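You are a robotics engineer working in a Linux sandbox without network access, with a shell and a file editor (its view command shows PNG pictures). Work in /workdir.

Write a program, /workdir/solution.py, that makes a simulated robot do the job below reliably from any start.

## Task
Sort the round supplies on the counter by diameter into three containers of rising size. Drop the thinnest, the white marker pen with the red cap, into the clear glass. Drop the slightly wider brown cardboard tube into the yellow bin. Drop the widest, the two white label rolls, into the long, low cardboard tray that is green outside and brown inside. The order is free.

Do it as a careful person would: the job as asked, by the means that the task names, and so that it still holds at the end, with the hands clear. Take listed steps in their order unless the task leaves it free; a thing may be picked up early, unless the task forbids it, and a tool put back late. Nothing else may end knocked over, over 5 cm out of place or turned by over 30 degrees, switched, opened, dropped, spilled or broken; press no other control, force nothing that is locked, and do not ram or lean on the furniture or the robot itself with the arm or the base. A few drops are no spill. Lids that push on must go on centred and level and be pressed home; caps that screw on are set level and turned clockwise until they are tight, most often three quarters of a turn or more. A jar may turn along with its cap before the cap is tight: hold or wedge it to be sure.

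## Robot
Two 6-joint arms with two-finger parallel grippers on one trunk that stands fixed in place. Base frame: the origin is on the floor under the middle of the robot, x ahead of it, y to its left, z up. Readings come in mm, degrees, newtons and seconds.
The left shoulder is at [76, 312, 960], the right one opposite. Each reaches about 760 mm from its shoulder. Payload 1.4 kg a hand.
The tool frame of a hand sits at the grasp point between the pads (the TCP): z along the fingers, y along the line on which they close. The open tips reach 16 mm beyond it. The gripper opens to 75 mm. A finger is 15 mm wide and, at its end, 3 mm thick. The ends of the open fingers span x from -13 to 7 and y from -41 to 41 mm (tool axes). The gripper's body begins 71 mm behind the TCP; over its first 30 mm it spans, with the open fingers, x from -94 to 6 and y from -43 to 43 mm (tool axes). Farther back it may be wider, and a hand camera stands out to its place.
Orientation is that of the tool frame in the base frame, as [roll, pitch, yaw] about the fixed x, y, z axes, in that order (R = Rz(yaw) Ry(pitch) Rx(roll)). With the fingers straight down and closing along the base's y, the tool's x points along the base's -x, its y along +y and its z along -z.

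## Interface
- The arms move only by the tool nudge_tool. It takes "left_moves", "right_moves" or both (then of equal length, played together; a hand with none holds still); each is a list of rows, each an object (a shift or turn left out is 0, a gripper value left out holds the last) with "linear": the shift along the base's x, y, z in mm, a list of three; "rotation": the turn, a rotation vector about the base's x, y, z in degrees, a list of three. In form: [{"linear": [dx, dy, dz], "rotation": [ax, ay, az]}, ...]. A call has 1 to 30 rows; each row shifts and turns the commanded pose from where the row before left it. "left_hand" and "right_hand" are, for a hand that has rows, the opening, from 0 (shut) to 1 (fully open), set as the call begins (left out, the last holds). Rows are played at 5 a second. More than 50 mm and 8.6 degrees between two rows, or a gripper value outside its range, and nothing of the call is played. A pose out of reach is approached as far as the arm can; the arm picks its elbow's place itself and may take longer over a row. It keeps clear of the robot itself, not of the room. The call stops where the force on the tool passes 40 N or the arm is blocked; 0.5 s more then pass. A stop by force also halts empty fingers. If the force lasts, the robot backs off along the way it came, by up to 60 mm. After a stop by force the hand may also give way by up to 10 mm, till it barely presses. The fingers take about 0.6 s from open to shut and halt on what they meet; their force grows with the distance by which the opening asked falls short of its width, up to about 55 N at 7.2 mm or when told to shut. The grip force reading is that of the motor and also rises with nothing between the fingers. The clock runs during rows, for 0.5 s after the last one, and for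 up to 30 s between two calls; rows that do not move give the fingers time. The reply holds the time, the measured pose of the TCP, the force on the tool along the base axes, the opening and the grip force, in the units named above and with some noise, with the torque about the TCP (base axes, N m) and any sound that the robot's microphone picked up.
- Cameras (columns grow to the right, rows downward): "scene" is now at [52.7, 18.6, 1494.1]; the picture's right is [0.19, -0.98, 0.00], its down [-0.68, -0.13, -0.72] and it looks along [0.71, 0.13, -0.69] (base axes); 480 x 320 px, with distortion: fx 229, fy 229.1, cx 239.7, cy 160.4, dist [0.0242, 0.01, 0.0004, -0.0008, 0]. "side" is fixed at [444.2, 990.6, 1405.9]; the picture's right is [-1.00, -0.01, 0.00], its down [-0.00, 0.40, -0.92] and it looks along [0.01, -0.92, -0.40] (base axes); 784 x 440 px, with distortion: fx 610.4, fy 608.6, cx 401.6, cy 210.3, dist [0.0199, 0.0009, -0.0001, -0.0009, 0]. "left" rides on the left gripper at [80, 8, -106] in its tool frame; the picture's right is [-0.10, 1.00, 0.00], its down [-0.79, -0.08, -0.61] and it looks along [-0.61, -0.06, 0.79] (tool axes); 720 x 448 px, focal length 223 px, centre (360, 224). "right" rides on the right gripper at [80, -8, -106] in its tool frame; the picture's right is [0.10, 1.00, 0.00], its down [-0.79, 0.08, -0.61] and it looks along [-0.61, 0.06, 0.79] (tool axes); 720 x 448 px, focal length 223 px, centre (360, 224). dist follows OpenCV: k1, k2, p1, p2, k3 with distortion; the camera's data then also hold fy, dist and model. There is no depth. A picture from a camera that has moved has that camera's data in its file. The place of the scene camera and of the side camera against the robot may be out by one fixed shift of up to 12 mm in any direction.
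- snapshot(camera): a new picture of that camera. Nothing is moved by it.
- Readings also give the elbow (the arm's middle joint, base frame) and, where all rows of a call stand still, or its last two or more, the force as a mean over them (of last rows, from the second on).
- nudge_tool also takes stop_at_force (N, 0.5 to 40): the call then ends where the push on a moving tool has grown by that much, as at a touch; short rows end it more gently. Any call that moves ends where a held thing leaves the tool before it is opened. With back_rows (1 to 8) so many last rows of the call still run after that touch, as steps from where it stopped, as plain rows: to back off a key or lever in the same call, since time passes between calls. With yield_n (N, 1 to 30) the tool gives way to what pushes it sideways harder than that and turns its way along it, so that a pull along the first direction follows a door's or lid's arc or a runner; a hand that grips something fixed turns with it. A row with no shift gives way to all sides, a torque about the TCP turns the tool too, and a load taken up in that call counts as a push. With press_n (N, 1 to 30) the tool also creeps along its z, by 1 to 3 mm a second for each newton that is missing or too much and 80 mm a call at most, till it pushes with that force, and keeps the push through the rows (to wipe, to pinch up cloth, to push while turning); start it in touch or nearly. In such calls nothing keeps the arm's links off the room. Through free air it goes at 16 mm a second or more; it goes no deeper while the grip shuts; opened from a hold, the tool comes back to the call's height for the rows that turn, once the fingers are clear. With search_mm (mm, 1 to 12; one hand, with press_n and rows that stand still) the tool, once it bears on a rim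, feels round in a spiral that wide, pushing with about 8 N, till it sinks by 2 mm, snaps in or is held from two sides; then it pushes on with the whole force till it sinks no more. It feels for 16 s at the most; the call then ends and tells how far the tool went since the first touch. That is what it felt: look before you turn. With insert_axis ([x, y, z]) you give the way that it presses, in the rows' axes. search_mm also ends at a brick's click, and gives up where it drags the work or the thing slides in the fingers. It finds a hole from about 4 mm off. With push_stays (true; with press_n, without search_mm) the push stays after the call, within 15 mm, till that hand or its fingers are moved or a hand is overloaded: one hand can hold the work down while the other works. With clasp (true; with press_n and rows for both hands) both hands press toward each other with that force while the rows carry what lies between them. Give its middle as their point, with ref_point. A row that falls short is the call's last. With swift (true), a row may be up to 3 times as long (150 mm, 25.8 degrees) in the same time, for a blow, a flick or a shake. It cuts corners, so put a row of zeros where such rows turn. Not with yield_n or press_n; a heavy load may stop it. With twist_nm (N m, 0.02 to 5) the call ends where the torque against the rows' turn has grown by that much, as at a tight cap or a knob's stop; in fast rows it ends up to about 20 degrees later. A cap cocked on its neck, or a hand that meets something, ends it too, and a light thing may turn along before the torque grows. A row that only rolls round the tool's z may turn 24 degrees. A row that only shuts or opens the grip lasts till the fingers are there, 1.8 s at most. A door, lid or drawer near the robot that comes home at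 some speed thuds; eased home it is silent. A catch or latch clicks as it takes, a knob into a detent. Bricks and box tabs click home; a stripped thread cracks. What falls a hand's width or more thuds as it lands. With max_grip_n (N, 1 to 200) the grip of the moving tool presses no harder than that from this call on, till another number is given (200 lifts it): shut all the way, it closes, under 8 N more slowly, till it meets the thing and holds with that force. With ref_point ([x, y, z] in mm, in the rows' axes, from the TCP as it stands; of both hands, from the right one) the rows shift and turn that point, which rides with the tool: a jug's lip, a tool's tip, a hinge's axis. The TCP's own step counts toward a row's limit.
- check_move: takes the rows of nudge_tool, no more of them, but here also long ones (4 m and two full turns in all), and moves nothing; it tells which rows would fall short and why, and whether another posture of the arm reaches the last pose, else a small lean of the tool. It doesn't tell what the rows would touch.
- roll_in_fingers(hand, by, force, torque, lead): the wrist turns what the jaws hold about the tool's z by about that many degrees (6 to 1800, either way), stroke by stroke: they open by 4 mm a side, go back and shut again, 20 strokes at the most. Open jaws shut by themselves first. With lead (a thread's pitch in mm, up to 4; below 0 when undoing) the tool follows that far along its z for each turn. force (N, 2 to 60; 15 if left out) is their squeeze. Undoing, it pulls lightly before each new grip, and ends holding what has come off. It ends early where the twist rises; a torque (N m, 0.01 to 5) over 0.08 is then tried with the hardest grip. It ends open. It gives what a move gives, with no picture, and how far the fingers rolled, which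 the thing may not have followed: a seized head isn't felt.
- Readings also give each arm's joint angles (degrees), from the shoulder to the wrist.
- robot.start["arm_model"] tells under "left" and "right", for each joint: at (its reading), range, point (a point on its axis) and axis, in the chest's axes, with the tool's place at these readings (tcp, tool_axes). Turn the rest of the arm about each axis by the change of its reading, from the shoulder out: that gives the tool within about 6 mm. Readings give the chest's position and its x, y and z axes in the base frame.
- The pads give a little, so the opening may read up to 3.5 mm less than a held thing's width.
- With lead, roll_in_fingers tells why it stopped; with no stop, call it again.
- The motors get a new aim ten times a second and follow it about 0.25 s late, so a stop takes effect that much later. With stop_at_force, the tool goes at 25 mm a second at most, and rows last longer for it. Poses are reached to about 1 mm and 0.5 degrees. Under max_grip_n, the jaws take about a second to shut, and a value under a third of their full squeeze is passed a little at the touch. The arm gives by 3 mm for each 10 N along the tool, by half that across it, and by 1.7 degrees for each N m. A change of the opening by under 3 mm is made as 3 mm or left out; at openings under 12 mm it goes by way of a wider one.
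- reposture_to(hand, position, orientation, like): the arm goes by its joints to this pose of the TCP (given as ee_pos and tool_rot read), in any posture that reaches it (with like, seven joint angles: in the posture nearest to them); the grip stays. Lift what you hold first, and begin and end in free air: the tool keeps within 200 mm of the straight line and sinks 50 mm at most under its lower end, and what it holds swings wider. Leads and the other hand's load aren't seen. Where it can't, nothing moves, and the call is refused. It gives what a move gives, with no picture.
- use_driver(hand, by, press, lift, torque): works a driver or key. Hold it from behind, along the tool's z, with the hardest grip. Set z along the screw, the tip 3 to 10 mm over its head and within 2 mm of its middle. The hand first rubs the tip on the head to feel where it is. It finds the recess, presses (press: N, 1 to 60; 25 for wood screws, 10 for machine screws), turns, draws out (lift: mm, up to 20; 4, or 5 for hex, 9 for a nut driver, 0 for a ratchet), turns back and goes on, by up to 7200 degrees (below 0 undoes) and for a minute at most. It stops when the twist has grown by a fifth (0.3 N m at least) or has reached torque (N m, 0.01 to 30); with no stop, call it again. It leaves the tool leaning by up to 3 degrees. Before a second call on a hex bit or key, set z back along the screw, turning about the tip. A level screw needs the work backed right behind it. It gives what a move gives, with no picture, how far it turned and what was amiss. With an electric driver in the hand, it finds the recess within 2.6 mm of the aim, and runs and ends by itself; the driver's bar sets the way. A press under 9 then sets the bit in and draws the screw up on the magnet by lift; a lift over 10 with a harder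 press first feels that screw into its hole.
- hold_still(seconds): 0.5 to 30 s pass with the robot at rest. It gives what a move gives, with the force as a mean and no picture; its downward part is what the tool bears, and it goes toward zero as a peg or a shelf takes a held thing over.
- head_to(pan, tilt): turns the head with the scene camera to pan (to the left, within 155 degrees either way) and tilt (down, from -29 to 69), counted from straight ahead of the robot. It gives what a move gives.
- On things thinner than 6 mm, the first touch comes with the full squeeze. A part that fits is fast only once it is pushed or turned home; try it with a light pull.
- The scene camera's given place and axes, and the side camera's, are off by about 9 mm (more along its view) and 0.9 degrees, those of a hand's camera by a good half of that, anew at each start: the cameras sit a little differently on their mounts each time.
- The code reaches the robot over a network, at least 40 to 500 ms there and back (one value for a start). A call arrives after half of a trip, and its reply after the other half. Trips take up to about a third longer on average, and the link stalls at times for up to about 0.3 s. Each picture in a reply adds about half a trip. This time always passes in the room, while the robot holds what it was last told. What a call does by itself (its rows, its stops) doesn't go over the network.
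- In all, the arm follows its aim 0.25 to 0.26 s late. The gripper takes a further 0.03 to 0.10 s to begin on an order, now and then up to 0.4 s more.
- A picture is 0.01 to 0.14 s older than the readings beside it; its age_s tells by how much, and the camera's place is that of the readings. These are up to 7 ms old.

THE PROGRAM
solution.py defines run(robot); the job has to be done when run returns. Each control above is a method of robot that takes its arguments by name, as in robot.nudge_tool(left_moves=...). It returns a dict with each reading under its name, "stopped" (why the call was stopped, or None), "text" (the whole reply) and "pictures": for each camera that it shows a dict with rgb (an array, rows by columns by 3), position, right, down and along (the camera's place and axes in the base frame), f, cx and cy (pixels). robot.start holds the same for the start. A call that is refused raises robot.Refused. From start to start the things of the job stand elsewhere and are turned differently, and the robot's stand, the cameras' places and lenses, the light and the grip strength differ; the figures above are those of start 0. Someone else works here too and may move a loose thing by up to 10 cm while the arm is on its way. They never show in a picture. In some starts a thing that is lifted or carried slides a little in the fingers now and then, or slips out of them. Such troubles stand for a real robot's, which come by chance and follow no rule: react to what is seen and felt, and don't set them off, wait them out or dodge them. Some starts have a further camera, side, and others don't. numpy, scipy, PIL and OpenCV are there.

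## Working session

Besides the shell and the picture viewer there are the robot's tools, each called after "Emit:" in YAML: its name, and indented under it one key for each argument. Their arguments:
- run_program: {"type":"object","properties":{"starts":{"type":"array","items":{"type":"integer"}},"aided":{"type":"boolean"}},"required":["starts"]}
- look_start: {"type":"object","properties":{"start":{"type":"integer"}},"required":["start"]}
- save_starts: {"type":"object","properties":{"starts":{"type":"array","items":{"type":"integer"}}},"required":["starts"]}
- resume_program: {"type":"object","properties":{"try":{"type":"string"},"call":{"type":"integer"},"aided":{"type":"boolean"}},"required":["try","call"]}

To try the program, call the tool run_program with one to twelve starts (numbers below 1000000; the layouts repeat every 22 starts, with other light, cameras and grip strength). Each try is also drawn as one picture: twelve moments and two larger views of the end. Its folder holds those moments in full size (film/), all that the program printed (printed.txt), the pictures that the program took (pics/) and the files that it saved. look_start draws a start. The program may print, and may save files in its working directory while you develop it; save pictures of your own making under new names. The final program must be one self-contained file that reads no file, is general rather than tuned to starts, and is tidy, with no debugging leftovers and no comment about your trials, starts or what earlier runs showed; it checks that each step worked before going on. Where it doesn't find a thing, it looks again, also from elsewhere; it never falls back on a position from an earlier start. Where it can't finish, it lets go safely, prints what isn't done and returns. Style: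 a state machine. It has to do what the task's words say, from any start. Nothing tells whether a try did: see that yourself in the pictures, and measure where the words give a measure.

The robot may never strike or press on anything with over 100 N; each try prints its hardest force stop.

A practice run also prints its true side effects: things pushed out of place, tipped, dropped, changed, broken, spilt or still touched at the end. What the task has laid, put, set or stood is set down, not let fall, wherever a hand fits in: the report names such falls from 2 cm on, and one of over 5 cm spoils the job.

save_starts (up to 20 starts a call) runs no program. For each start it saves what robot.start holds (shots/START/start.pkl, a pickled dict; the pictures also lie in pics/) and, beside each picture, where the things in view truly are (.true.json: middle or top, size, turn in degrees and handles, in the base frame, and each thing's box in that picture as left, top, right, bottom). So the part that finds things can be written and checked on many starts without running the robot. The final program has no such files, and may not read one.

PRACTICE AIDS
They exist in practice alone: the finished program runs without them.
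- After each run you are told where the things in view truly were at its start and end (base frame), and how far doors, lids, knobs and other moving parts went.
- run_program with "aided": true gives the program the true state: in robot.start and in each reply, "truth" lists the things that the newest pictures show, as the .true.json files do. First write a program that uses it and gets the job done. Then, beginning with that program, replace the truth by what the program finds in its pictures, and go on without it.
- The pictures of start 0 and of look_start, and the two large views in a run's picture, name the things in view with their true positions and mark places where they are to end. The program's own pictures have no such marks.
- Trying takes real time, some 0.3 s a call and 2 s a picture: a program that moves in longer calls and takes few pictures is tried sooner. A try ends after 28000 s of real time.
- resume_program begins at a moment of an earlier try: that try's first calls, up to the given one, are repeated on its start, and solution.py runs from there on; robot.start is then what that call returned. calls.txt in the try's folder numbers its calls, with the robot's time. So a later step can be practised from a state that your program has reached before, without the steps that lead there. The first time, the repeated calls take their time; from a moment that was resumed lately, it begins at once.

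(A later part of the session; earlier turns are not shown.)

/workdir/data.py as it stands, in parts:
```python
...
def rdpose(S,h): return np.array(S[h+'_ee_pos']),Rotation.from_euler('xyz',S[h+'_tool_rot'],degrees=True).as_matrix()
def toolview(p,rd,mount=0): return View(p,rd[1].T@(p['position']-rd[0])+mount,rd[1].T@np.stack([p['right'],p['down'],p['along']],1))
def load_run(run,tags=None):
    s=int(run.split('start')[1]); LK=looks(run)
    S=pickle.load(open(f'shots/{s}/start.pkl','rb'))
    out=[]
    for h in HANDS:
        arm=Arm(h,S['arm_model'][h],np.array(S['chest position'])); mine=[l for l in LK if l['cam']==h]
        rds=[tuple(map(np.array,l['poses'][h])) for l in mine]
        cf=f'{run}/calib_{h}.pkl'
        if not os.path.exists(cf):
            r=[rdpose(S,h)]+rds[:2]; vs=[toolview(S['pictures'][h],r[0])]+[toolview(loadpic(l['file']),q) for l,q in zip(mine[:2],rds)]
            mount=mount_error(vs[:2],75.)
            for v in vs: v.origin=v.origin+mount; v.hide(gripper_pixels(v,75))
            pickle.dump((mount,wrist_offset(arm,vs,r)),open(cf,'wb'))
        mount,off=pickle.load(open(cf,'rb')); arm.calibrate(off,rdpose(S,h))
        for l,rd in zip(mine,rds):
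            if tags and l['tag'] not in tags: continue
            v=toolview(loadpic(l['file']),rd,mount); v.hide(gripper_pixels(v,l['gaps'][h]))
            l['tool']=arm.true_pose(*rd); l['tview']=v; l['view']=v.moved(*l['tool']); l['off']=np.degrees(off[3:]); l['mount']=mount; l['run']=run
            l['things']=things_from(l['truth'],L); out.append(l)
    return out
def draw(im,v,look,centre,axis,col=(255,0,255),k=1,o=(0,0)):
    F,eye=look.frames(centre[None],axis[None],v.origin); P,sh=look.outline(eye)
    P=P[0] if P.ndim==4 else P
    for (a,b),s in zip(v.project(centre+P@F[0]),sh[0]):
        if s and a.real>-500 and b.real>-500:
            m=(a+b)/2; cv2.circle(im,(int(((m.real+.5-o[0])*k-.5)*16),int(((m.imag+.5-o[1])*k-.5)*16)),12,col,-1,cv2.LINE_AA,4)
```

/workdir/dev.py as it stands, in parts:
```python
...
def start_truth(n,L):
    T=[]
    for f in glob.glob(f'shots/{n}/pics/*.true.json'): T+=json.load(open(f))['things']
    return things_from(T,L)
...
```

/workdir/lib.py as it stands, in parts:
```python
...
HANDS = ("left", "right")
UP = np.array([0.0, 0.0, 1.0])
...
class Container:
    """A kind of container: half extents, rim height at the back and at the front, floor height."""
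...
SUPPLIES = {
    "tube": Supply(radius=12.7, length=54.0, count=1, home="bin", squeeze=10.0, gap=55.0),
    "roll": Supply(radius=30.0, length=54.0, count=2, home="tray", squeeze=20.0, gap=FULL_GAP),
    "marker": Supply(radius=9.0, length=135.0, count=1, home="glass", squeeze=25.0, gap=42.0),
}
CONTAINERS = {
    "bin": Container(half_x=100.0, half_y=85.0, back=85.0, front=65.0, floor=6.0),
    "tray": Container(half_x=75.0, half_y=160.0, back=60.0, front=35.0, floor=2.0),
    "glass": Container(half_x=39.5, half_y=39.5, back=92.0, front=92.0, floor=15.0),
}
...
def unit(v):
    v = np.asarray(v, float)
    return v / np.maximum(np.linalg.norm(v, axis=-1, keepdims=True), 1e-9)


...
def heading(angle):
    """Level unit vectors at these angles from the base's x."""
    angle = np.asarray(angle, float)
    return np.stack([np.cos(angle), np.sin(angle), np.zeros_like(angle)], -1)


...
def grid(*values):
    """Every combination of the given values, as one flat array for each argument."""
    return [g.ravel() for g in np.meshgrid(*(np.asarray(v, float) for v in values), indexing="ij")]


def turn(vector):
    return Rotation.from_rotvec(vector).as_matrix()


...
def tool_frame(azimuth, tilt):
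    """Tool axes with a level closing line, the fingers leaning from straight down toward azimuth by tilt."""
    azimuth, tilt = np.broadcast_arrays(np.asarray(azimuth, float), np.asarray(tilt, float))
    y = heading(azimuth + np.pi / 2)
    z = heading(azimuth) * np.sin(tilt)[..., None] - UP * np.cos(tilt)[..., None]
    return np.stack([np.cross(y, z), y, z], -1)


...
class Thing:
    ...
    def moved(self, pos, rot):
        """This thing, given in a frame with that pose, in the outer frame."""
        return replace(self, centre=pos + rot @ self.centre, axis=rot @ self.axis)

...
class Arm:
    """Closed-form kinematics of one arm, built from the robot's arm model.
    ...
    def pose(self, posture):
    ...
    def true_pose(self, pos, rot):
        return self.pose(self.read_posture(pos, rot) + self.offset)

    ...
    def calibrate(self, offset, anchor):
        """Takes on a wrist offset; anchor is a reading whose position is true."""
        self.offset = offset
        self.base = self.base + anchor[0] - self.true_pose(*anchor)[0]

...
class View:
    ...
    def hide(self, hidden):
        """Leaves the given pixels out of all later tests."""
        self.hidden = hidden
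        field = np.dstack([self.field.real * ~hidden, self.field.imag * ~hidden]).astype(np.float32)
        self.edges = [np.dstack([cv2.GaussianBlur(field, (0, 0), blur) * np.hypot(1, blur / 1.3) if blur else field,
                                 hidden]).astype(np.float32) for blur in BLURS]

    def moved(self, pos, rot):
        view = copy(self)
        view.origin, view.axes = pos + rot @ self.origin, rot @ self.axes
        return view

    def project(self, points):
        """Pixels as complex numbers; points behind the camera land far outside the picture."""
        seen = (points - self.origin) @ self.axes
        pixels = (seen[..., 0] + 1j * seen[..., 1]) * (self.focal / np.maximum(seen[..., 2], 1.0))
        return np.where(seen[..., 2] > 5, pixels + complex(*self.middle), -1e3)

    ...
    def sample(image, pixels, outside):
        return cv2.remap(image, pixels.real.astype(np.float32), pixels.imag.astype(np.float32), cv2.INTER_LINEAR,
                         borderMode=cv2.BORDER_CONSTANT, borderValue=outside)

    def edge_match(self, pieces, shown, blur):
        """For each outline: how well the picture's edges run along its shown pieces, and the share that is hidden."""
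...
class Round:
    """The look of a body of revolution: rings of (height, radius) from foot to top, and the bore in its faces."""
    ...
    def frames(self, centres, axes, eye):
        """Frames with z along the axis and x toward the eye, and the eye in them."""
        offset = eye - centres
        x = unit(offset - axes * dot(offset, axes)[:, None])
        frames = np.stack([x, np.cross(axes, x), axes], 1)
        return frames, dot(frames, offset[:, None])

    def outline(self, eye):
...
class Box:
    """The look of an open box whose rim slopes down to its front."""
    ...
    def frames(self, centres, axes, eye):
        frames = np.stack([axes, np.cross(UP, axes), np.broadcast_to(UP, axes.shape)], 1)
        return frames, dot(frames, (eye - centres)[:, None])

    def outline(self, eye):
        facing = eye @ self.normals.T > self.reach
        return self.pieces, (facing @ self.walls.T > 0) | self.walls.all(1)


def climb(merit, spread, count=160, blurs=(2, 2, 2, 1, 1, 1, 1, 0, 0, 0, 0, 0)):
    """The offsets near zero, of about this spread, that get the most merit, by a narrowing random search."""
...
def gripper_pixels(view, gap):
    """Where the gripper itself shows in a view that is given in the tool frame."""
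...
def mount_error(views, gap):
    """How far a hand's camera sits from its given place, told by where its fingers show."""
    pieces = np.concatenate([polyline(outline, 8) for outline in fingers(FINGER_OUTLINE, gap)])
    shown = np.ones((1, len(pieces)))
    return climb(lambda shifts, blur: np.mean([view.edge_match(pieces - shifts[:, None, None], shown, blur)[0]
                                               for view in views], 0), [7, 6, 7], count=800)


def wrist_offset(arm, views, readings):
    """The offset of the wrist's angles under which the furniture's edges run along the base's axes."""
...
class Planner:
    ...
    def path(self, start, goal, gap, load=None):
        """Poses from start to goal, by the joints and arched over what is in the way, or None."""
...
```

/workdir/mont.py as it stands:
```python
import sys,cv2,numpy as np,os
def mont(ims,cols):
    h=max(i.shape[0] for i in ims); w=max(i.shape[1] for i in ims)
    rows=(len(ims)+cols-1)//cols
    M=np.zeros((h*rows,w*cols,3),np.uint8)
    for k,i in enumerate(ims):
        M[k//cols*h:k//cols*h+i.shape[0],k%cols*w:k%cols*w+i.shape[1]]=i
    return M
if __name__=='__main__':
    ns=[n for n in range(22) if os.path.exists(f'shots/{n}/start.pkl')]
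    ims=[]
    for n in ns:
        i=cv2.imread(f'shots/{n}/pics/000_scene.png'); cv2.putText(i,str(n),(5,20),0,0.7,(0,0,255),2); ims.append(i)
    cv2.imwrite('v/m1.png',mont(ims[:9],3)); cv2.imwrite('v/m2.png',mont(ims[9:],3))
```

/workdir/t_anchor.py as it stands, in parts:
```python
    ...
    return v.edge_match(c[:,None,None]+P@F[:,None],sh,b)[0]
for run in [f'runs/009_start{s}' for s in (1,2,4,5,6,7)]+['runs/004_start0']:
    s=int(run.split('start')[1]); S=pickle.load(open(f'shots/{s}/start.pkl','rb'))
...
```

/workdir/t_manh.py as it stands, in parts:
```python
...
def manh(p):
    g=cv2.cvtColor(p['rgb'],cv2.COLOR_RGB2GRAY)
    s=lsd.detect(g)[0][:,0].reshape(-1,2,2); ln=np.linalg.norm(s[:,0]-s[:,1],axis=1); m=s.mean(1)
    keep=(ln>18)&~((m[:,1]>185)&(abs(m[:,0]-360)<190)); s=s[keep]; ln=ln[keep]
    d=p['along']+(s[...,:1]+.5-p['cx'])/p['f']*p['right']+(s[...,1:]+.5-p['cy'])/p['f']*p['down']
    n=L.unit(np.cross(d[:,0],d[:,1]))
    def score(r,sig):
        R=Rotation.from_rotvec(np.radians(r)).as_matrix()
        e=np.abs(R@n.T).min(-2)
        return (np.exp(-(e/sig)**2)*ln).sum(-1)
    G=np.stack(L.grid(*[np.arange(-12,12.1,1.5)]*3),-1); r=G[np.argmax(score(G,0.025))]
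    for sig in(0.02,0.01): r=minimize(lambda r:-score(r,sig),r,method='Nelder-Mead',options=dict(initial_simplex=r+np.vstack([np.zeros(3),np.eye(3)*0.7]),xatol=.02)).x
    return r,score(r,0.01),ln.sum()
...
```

```bash
cd /workdir && sed -i "s/arm.calibrate(off,rdpose(S,h))/arm.calibrate(off,(arm.model_base+[340,0,885],tool_frame(0,0)))/" data.py && cat > t_shape.py <<'E'
from data import *
from mont import mont
from scipy.optimize import minimize
import sys
np.set_printoptions(suppress=True,precision=1,linewidth=200,sign=' ')
def em(v,look,c,a,b):
    F,eye=look.frames(c,a,v.origin); P,sh=look.outline(eye)
    m,h=v.edge_match(c[:,None,None]+P@F[:,None],sh,b); return m+0.3*h,h
MAKE={'bin':(lambda x:Box(Container(*x,6)),[100,85,85,65]),'tray':(lambda x:Box(Container(*x,2)),[75,160,60,35]),
 'glass':(lambda x:Round([(0,x[0]),(x[1],x[2])],clear=True),[33,92,39]),
 'tube':(lambda x:Round([(-x[0],x[1]),(x[0],x[1])],x[2]),[27,12.7,11]),'roll':(lambda x:Round([(-x[0],x[1]),(x[0],x[1])],x[2]),[27,30,12]),
 'marker':(lambda x:Round([(-67.5,x[0]),(x[1],x[2]),(x[3],x[4]),(x[5],x[6])]),[7.5,-60,8,17,9,66,7.5])}
LK=[]
for s in (1,2,4,5,6,7): LK+=load_run(f'runs/009_start{s}',['V1','V2','hover','near'])
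LK+=load_run('runs/004_start0')[:25]
ims=[]
for kind in sys.argv[1:]:
    mk,x=MAKE[kind]; x=np.array(x,float); items=[]
    for l in LK:
        v=l['view']
        for t in l['things']:
            if t.kind!=kind or (kind in SUPPLIES and abs(t.centre[2]-860-(27 if kind!='marker' else 9))>1): continue
            d=np.linalg.norm(t.centre-v.origin)
            if d>(420 if kind in CONTAINERS else 260): continue
            if kind=='marker':
                u=v.project(t.centre+np.outer([40,-40],t.axis)); c=v.sample(v.rgb,u[None],(0,0,0))[0].astype(float)
                if c[0,1]/(c[0,0]+1)>c[1,1]/(c[1,0]+1): t.axis=-t.axis
            if em(v,mk(x),t.centre[None],t.axis[None],0)[1][0]<0.2: items.append([v,t,t.centre,t.axis])
    for it in range(3):
        look=mk(x); O=[]
        for i in items:
            v,t=i[:2]; pose=lambda o:(t.centre+o[:,:3],turn(o[:,3:]*UP)@t.axis)
            o=climb(lambda o,b:em(v,look,*pose(o),b)[0],[3,3,2,0.02*(kind in('bin','tray','marker'))]); c,a=pose(o[None]); i[2:]=c,a; O.append(o[:3])
        f=lambda x,b:(lambda look:-np.mean([em(v,look,c,a,b)[0] for v,t,c,a in items]))(mk(x))
        for b in(1,0): x=minimize(f,x,args=(b,),method='Nelder-Mead',options=dict(initial_simplex=x+np.vstack([0*x,np.eye(len(x))*1.0]),maxfev=120)).x
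        print(kind,len(items),x,round(-f(x,0),3),'offs',np.mean(O,0),np.std(O,0))
    items.sort(key=lambda i:np.linalg.norm(i[1].centre-i[0].origin))
    for v,t,c,a in [items[k] for k in (0,len(items)//4,len(items)//2)]:
        u=v.project(c[0]+UP*(40 if kind in CONTAINERS else 0)); k=1 if kind in('bin','tray') else 2.5; o=(u.real-240/k,u.imag-180/k)
        im=cv2.warpAffine(v.rgb[...,::-1],np.array([[k,0,(.5-o[0])*k-.5],[0,k,(.5-o[1])*k-.5]]),(480,360),flags=cv2.INTER_CUBIC); draw(im,v,mk(x),c[0],a[0],k=k,o=o); ims.append(im)
cv2.imwrite('v/a.png',mont(ims,3))
E
time python3 t_shape.py bin tray tube roll; time python3 t_shape.py glass marker
```

```text
bin 7 [ 100.1   84.6   86.1   60.7] 0.635 offs [ 2.9 -2.1 -0.9] [ 1.9  1.6  1.5]
bin 7 [ 100.2   84.6   85.2   60.9] 0.672 offs [ 2.4 -1.5  0.1] [ 0.8  1.6  1.2]
bin 7 [ 100.2   84.5   85.3   61. ] 0.674 offs [ 2.6 -1.6  0.1] [ 1.   1.5  1.2]
tray 12 [  74.9  160.    60.1   34.8] 0.735 offs [ 3.5  1.2 -0.6] [ 2.8  1.4  0.9]
tray 12 [  74.8  160.    59.9   34.6] 0.736 offs [ 3.3  1.5 -0.3] [ 2.7  1.4  0.8]
tray 12 [  74.8  160.    59.8   34.6] 0.736 offs [ 3.1  1.5 -0.2] [ 2.7  1.4  0.8]
tube 4 [ 27.2  12.3  11. ] 0.798 offs [ 2.7 -2.3 -0.8] [ 1.1  0.2  0.6]
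tube 4 [ 27.2  12.2  10.9] 0.807 offs [ 2.1 -1.9 -0.4] [ 1.   0.2  0.4]
tube 4 [ 27.2  12.2  10.9] 0.808 offs [ 1.7 -1.7 -0.2] [ 0.9  0.3  0.5]
roll 4 [ 26.9  30.   12.3] 0.746 offs [ 2.7 -1.4 -0.8] [ 0.7  1.3  0.6]
roll 4 [ 26.8  30.   12.3] 0.747 offs [ 2.5 -1.2 -0.7] [ 0.5  1.2  0.6]
roll 4 [ 26.8  29.9  12.3] 0.748 offs [ 2.4 -1.  -0.5] [ 0.5  1.2  0.7]
glass 22 [ 33.3  92.   39. ] 0.555 offs [-0.8 -0.8  0.1] [ 2.2  2.1  1.9]
glass 22 [ 33.5  91.9  38.9] 0.555 offs [-0.8 -0.7  0.2] [ 2.6  2.   1.8]
glass 22 [ 33.8  91.9  38.9] 0.557 offs [-1.2 -0.7  0.1] [ 2.   1.9  1.2]
marker 21 [  8.5 -59.8   8.2  17.1   8.7  66.    7.7] 0.732 offs [-1.9  0.7  1. ] [ 3.   1.   1.6]
marker 21 [  8.5 -59.9   8.2  17.1   8.7  66.    7.8] 0.735 offs [-1.8  0.7  1. ] [ 3.   1.   1.5]
marker 21 [  8.5 -59.9   8.1  17.2   8.7  66.    7.8] 0.735 offs [-1.8  0.6  0.9] [ 3.   1.   1.6]
real	0m12.585s
user	0m11.246s
sys	0m1.484s

real	0m14.161s
user	0m13.301s
sys	0m1.064s
```

View /workdir/v/a.png

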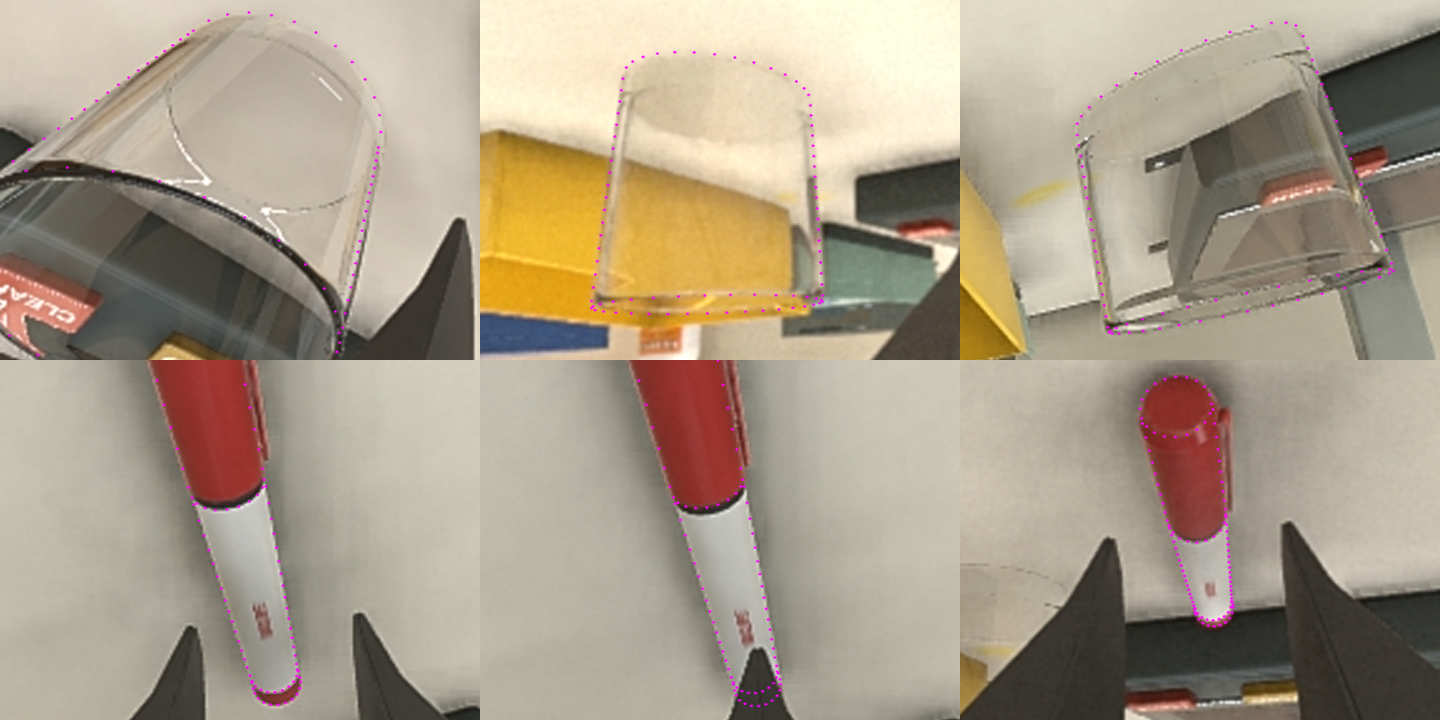

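```bash
cd /workdir && cat >> data.py <<'E'
def load_shot(s):
    S=pickle.load(open(f'shots/{s}/start.pkl','rb')); out=[]; T=start_truth(s,L)
    for h in HANDS:
        arm=Arm(h,S['arm_model'][h],np.array(S['chest position'])); rd=rdpose(S,h); v=toolview(S['pictures'][h],rd); cf=f'shots/{s}/calib_{h}.pkl'
        if not os.path.exists(cf):
            w=toolview(S['pictures'][h],rd); mount=mount_error([w],75.); w.origin=w.origin+mount; w.hide(gripper_pixels(w,75))
            pickle.dump((mount,wrist_offset(arm,[w],[rd])),open(cf,'wb'))
        mount,off=pickle.load(open(cf,'rb')); arm.calibrate(off,(arm.model_base+[340,0,885],tool_frame(0,0)))
        v.origin=v.origin+mount; v.hide(gripper_pixels(v,75)); tool=arm.true_pose(*rd)
        out.append(dict(cam=h,tag='start',tool=tool,tview=v,view=v.moved(*tool),off=np.degrees(off[3:]),mount=mount,things=T,run=f'shot{s}',file=f'shots/{s}/pics/000_{h}'))
    return out
SHOTS=[s for s in range(40) if s%22 not in(3,13,21)]
E
cat > t_col.py <<'E'
from data import *
import matplotlib; matplotlib.use('Agg'); import matplotlib.pyplot as plt
np.set_printoptions(suppress=True,precision=1,linewidth=200,sign=' ')
def gen():
    for s in (1,2,4,5,6,7): yield from load_run(f'runs/009_start{s}',['V1','V2','hover','over'])
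    for s in SHOTS: yield from load_shot(s)
D={};offs=[]
for l in gen():
    v=l['view']; img=cv2.GaussianBlur(v.rgb.astype(np.float32),(0,0),1); img[v.hidden]=-1000
    if l['tag']=='start': offs.append(np.r_[l['off'],l['mount']])
    def col(P):
        c=v.sample(img,v.project(np.array(P))[None],(-1000,)*3)[0]; c=c[c[:,0]>=0]; return np.median(c,0) if len(c)>=len(P)/2 else None
    x,y=grid(np.arange(480,700,10),np.arange(-500,560,10)); c=v.sample(img,v.project(np.c_[x,y,860+0*x])[None],(-1000,)*3)[0]; c=c[c[:,0]>=0]
    if len(c)<30: continue
    c=c[np.argsort(c.min(1))[int(len(c)*0.7):]]; white=np.median(c,0)
    grip=np.median(v.rgb[345:400,290:430].reshape(-1,3),0)
    def add(n,c):
        if c is not None: D.setdefault(n,[]).append(np.r_[c,white,grip])
    add('counter',white); add('grip',grip)
    for t in l['things']:
        e=unit((v.origin-t.centre)*[1,1,0]); f=np.cross(UP,e); ring=heading(np.arange(8)*np.pi/4)
        if t.kind=='tube': add('tube',col([t.centre+e*12+UP*z for z in(-15,0,15)])); add('bore',col([t.centre+UP*27]))
        if t.kind=='roll': add('side',col([t.centre+unit(e+f*k)*30 for k in(-.5,-.2,0,.2,.5)])); add('face',col(t.centre+UP*27+ring*21)); add('bore',col([t.centre+UP*27]))
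        if t.kind=='marker':
            a,b=[col([t.centre+t.axis*z*s+UP*5 for z in(30,40,50)]) for s in(1,-1)]
            if a is not None and b is not None:
                if a[1]/a[0]>b[1]/b[0]: a,b=b,a
                add('cap',a); add('barrel',b)
        if t.kind in('bin','tray'):
            s=CONTAINERS[t.kind]; b=np.cross(UP,t.axis)
            for p,q in((-.5,-.5),(.5,.5),(.5,-.5),(-.5,.5)): add(t.kind,col([t.centre+t.axis*s.half_x*p+b*s.half_y*q+UP*(s.front+s.back)/2]))
            n=t.axis*np.sign(t.axis@e); add(t.kind+'wall',col([t.centre+n*s.half_x+b*s.half_y*q+UP*10 for q in np.linspace(-.9,.9,9)]))
offs=np.array(offs); print('offs std',offs.std(0),'max',abs(offs).max(0))
fig,ax=plt.subplots(3,1,figsize=(14,14))
for n,d in D.items():
    d=np.array(d)
    for a,ref in zip(ax,(d[:,:3]*0+255,d[:,3:6],d[:,6:9])):
        c=d[:,:3]/ref*ref.mean(1,keepdims=True); hsv=cv2.cvtColor(c[None].astype(np.float32),cv2.COLOR_RGB2HSV)[0]
        a.scatter((hsv[:,0]+60)%360-60,hsv[:,1],s=9,label=n,marker='ox^'[list(D).index(n)%3]); a.set_xlim(-30,180); a.grid(True)
    print(n,len(d),'value/white',np.percentile(d[:,:3].max(1)/d[:,3:6].max(1),[0,5,25,50,75,95,100]).round(2)*100)
ax[0].legend(); plt.tight_layout(); plt.savefig('v/a.png',dpi=90)
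E
time python3 t_col.py
```

```text
Traceback (most recent call last):
  File "/workdir/t_col.py", line 2, in <module>
    import matplotlib; matplotlib.use('Agg'); import matplotlib.pyplot as plt
    ^^^^^^^^^^^^^^^^^
ModuleNotFoundError: No module named 'matplotlib'

real	0m0.246s
user	0m0.398s
sys	0m0.036s
```

View /workdir/v/a.png

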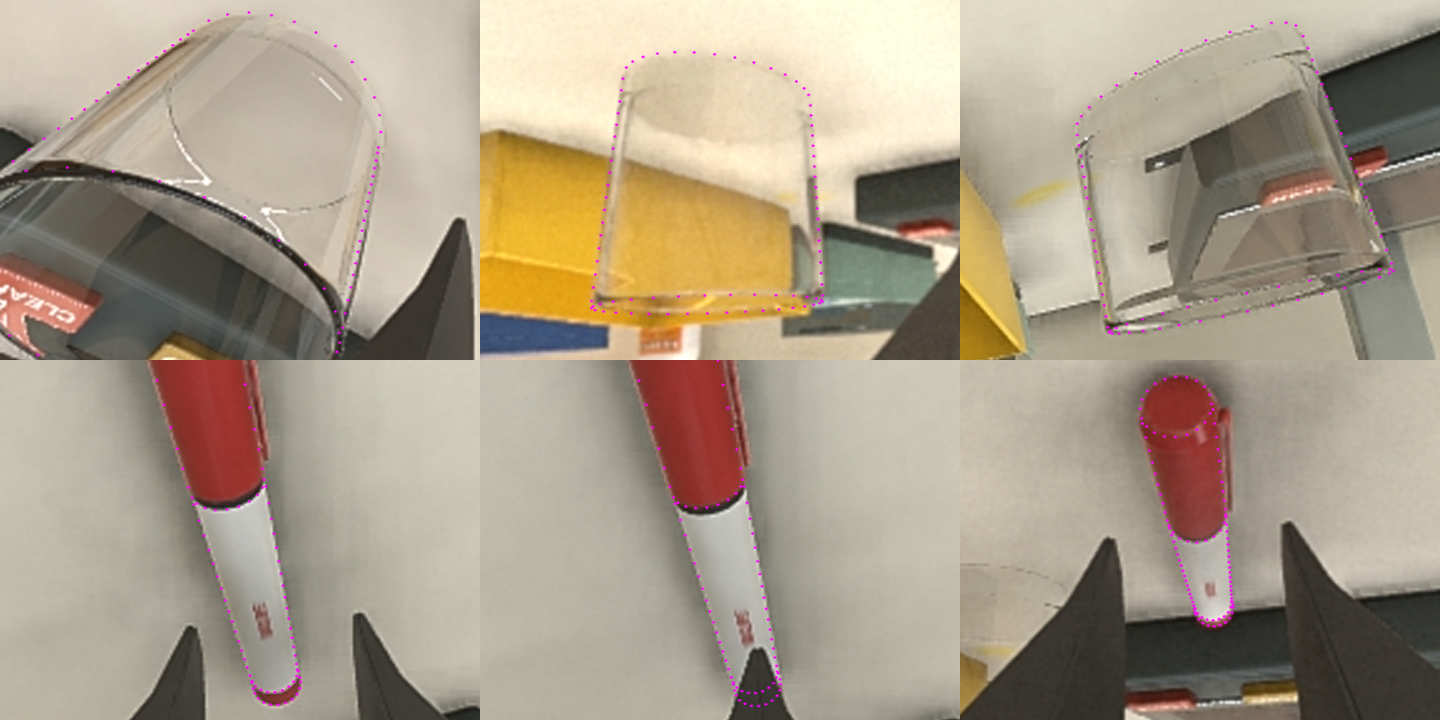

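```bash
cd /workdir && python3 - <<'E'
s=open('t_col.py').read()
s=s.replace("import matplotlib; matplotlib.use('Agg'); import matplotlib.pyplot as plt\n","")
s=s[:s.index("fig,ax")]+'''
np.set_printoptions(precision=0)
for n,d in D.items():
    d=np.array(d); o=n.ljust(9)+str(len(d)).ljust(4); pc=lambda x:' '.join('%4d'%v for v in np.percentile(x,[2,10,50,90,98]))
    for ref in (d[:,:3]*0+255,d[:,3:6],d[:,6:9]):
        c=d[:,:3]/ref*ref.mean(1,keepdims=True); hsv=cv2.cvtColor(c[None].astype(np.float32),cv2.COLOR_RGB2HSV)[0]
        o+=' | H'+pc((hsv[:,0]+60)%360-60)+' S'+pc(hsv[:,1]*100)
    print(o,'| V',pc(100*d[:,:3].max(1)/d[:,3:6].max(1)))
'''
open('t_col.py','w').write(s)
E
time python3 t_col.py
```

```text
offs std [ 2.6  1.3  2.4  5.   3.6  4.7] max [  7.    4.2   5.8  14.3  10.8  11.9]
counter  102  | H  29   32   40   51   59 S   6    9   15   23   32 | H   0    0    0    0    0 S   0    0    0    0    0 | H  39   54  197  216  237 S   1    2    6   15   20 | V  100  100  100  100  100
grip     102  | H  21   27   34   45   59 S   2    8   21   30   36 | H -34    1   30  244  284 S   1    2    6   15   20 | H   0    0    0    0    0 S   0    0    0    0    0 | V   17   18   22   27   29
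cap      22   | H   0    1    3    9   20 S  32   47   61   67   69 | H  -5   -3    0    2    9 S  25   39   58   62   63 | H -12  -10   -1    1    4 S  20   34   56   61   62 | V   42   60   77   84   86
barrel   22   | H  25   27   36   64   74 S   1    1    6   15   37 | H  27  164  225  232  244 S   2    5    7   13   26 | H   2   35  212  220  221 S   1    3   14   21   25 | V   58   88   97  105  108
tube     50   | H  27   28   29   32   42 S  20   50   55   61   65 | H  25   27   29   30   48 S   9   43   48   52   56 | H  28   29   31   33   73 S  10   39   44   50   53 | V   40   46   55   69   96
bore     99   | H  25   27   37   44   50 S  26   31   45   61   69 | H  24   26   42   48   50 S  16   20   32   56   62 | H  25   27   47   62   89 S   8   15   29   50   58 | V   15   18   29   40   47
bin      200  | H  35   37   41   44   45 S  61   79   92   99   99 | H  40   40   43   46   51 S  55   75   90   99   99 | H  40   41   45   48   52 S  51   73   90   99   99 | V   43   50   77   95  109
binwall  71   | H  31   35   40   44   47 S  25   31   54   65   73 | H  32   38   43   48   79 S   7   13   47   58   69 | H  35   41   46   58  115 S   6   12   41   58   67 | V   43   56   68   82  109
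side     68   | H  28   32   36   42   47 S   9   11   20   28   33 | H -36   -5   33  244  267 S   0    1    5    9   16 | H  35   42  103  218  258 S   0    2    5   12   17 | V   60   65   76   91  101
face     56   | H  35   38   45   54   59 S  14   17   23   29   32 | H  44   47   58  108  199 S   4    6    9   14   17 | H  46   52  103  178  196 S   2    4    7   15   18 | V   86   89  106  124  127
tray     98   | H  25   26   28   31   41 S  45   47   54   62   83 | H  25   26   27   31   45 S  20   38   47   53   81 | H  26   27   29   33   47 S  27   29   41   53   77 | V   30   39   53   82   99
traywall 22   | H  48   68  107  129  132 S  21   26   33   38   45 | H  66   82  133  149  154 S  11   19   33   39   41 | H  76   84  144  154  165 S  13   22   35   42   44 | V   21   23   28   43   68
real	0m15.749s
user	0m15.800s
sys	0m0.172s
```

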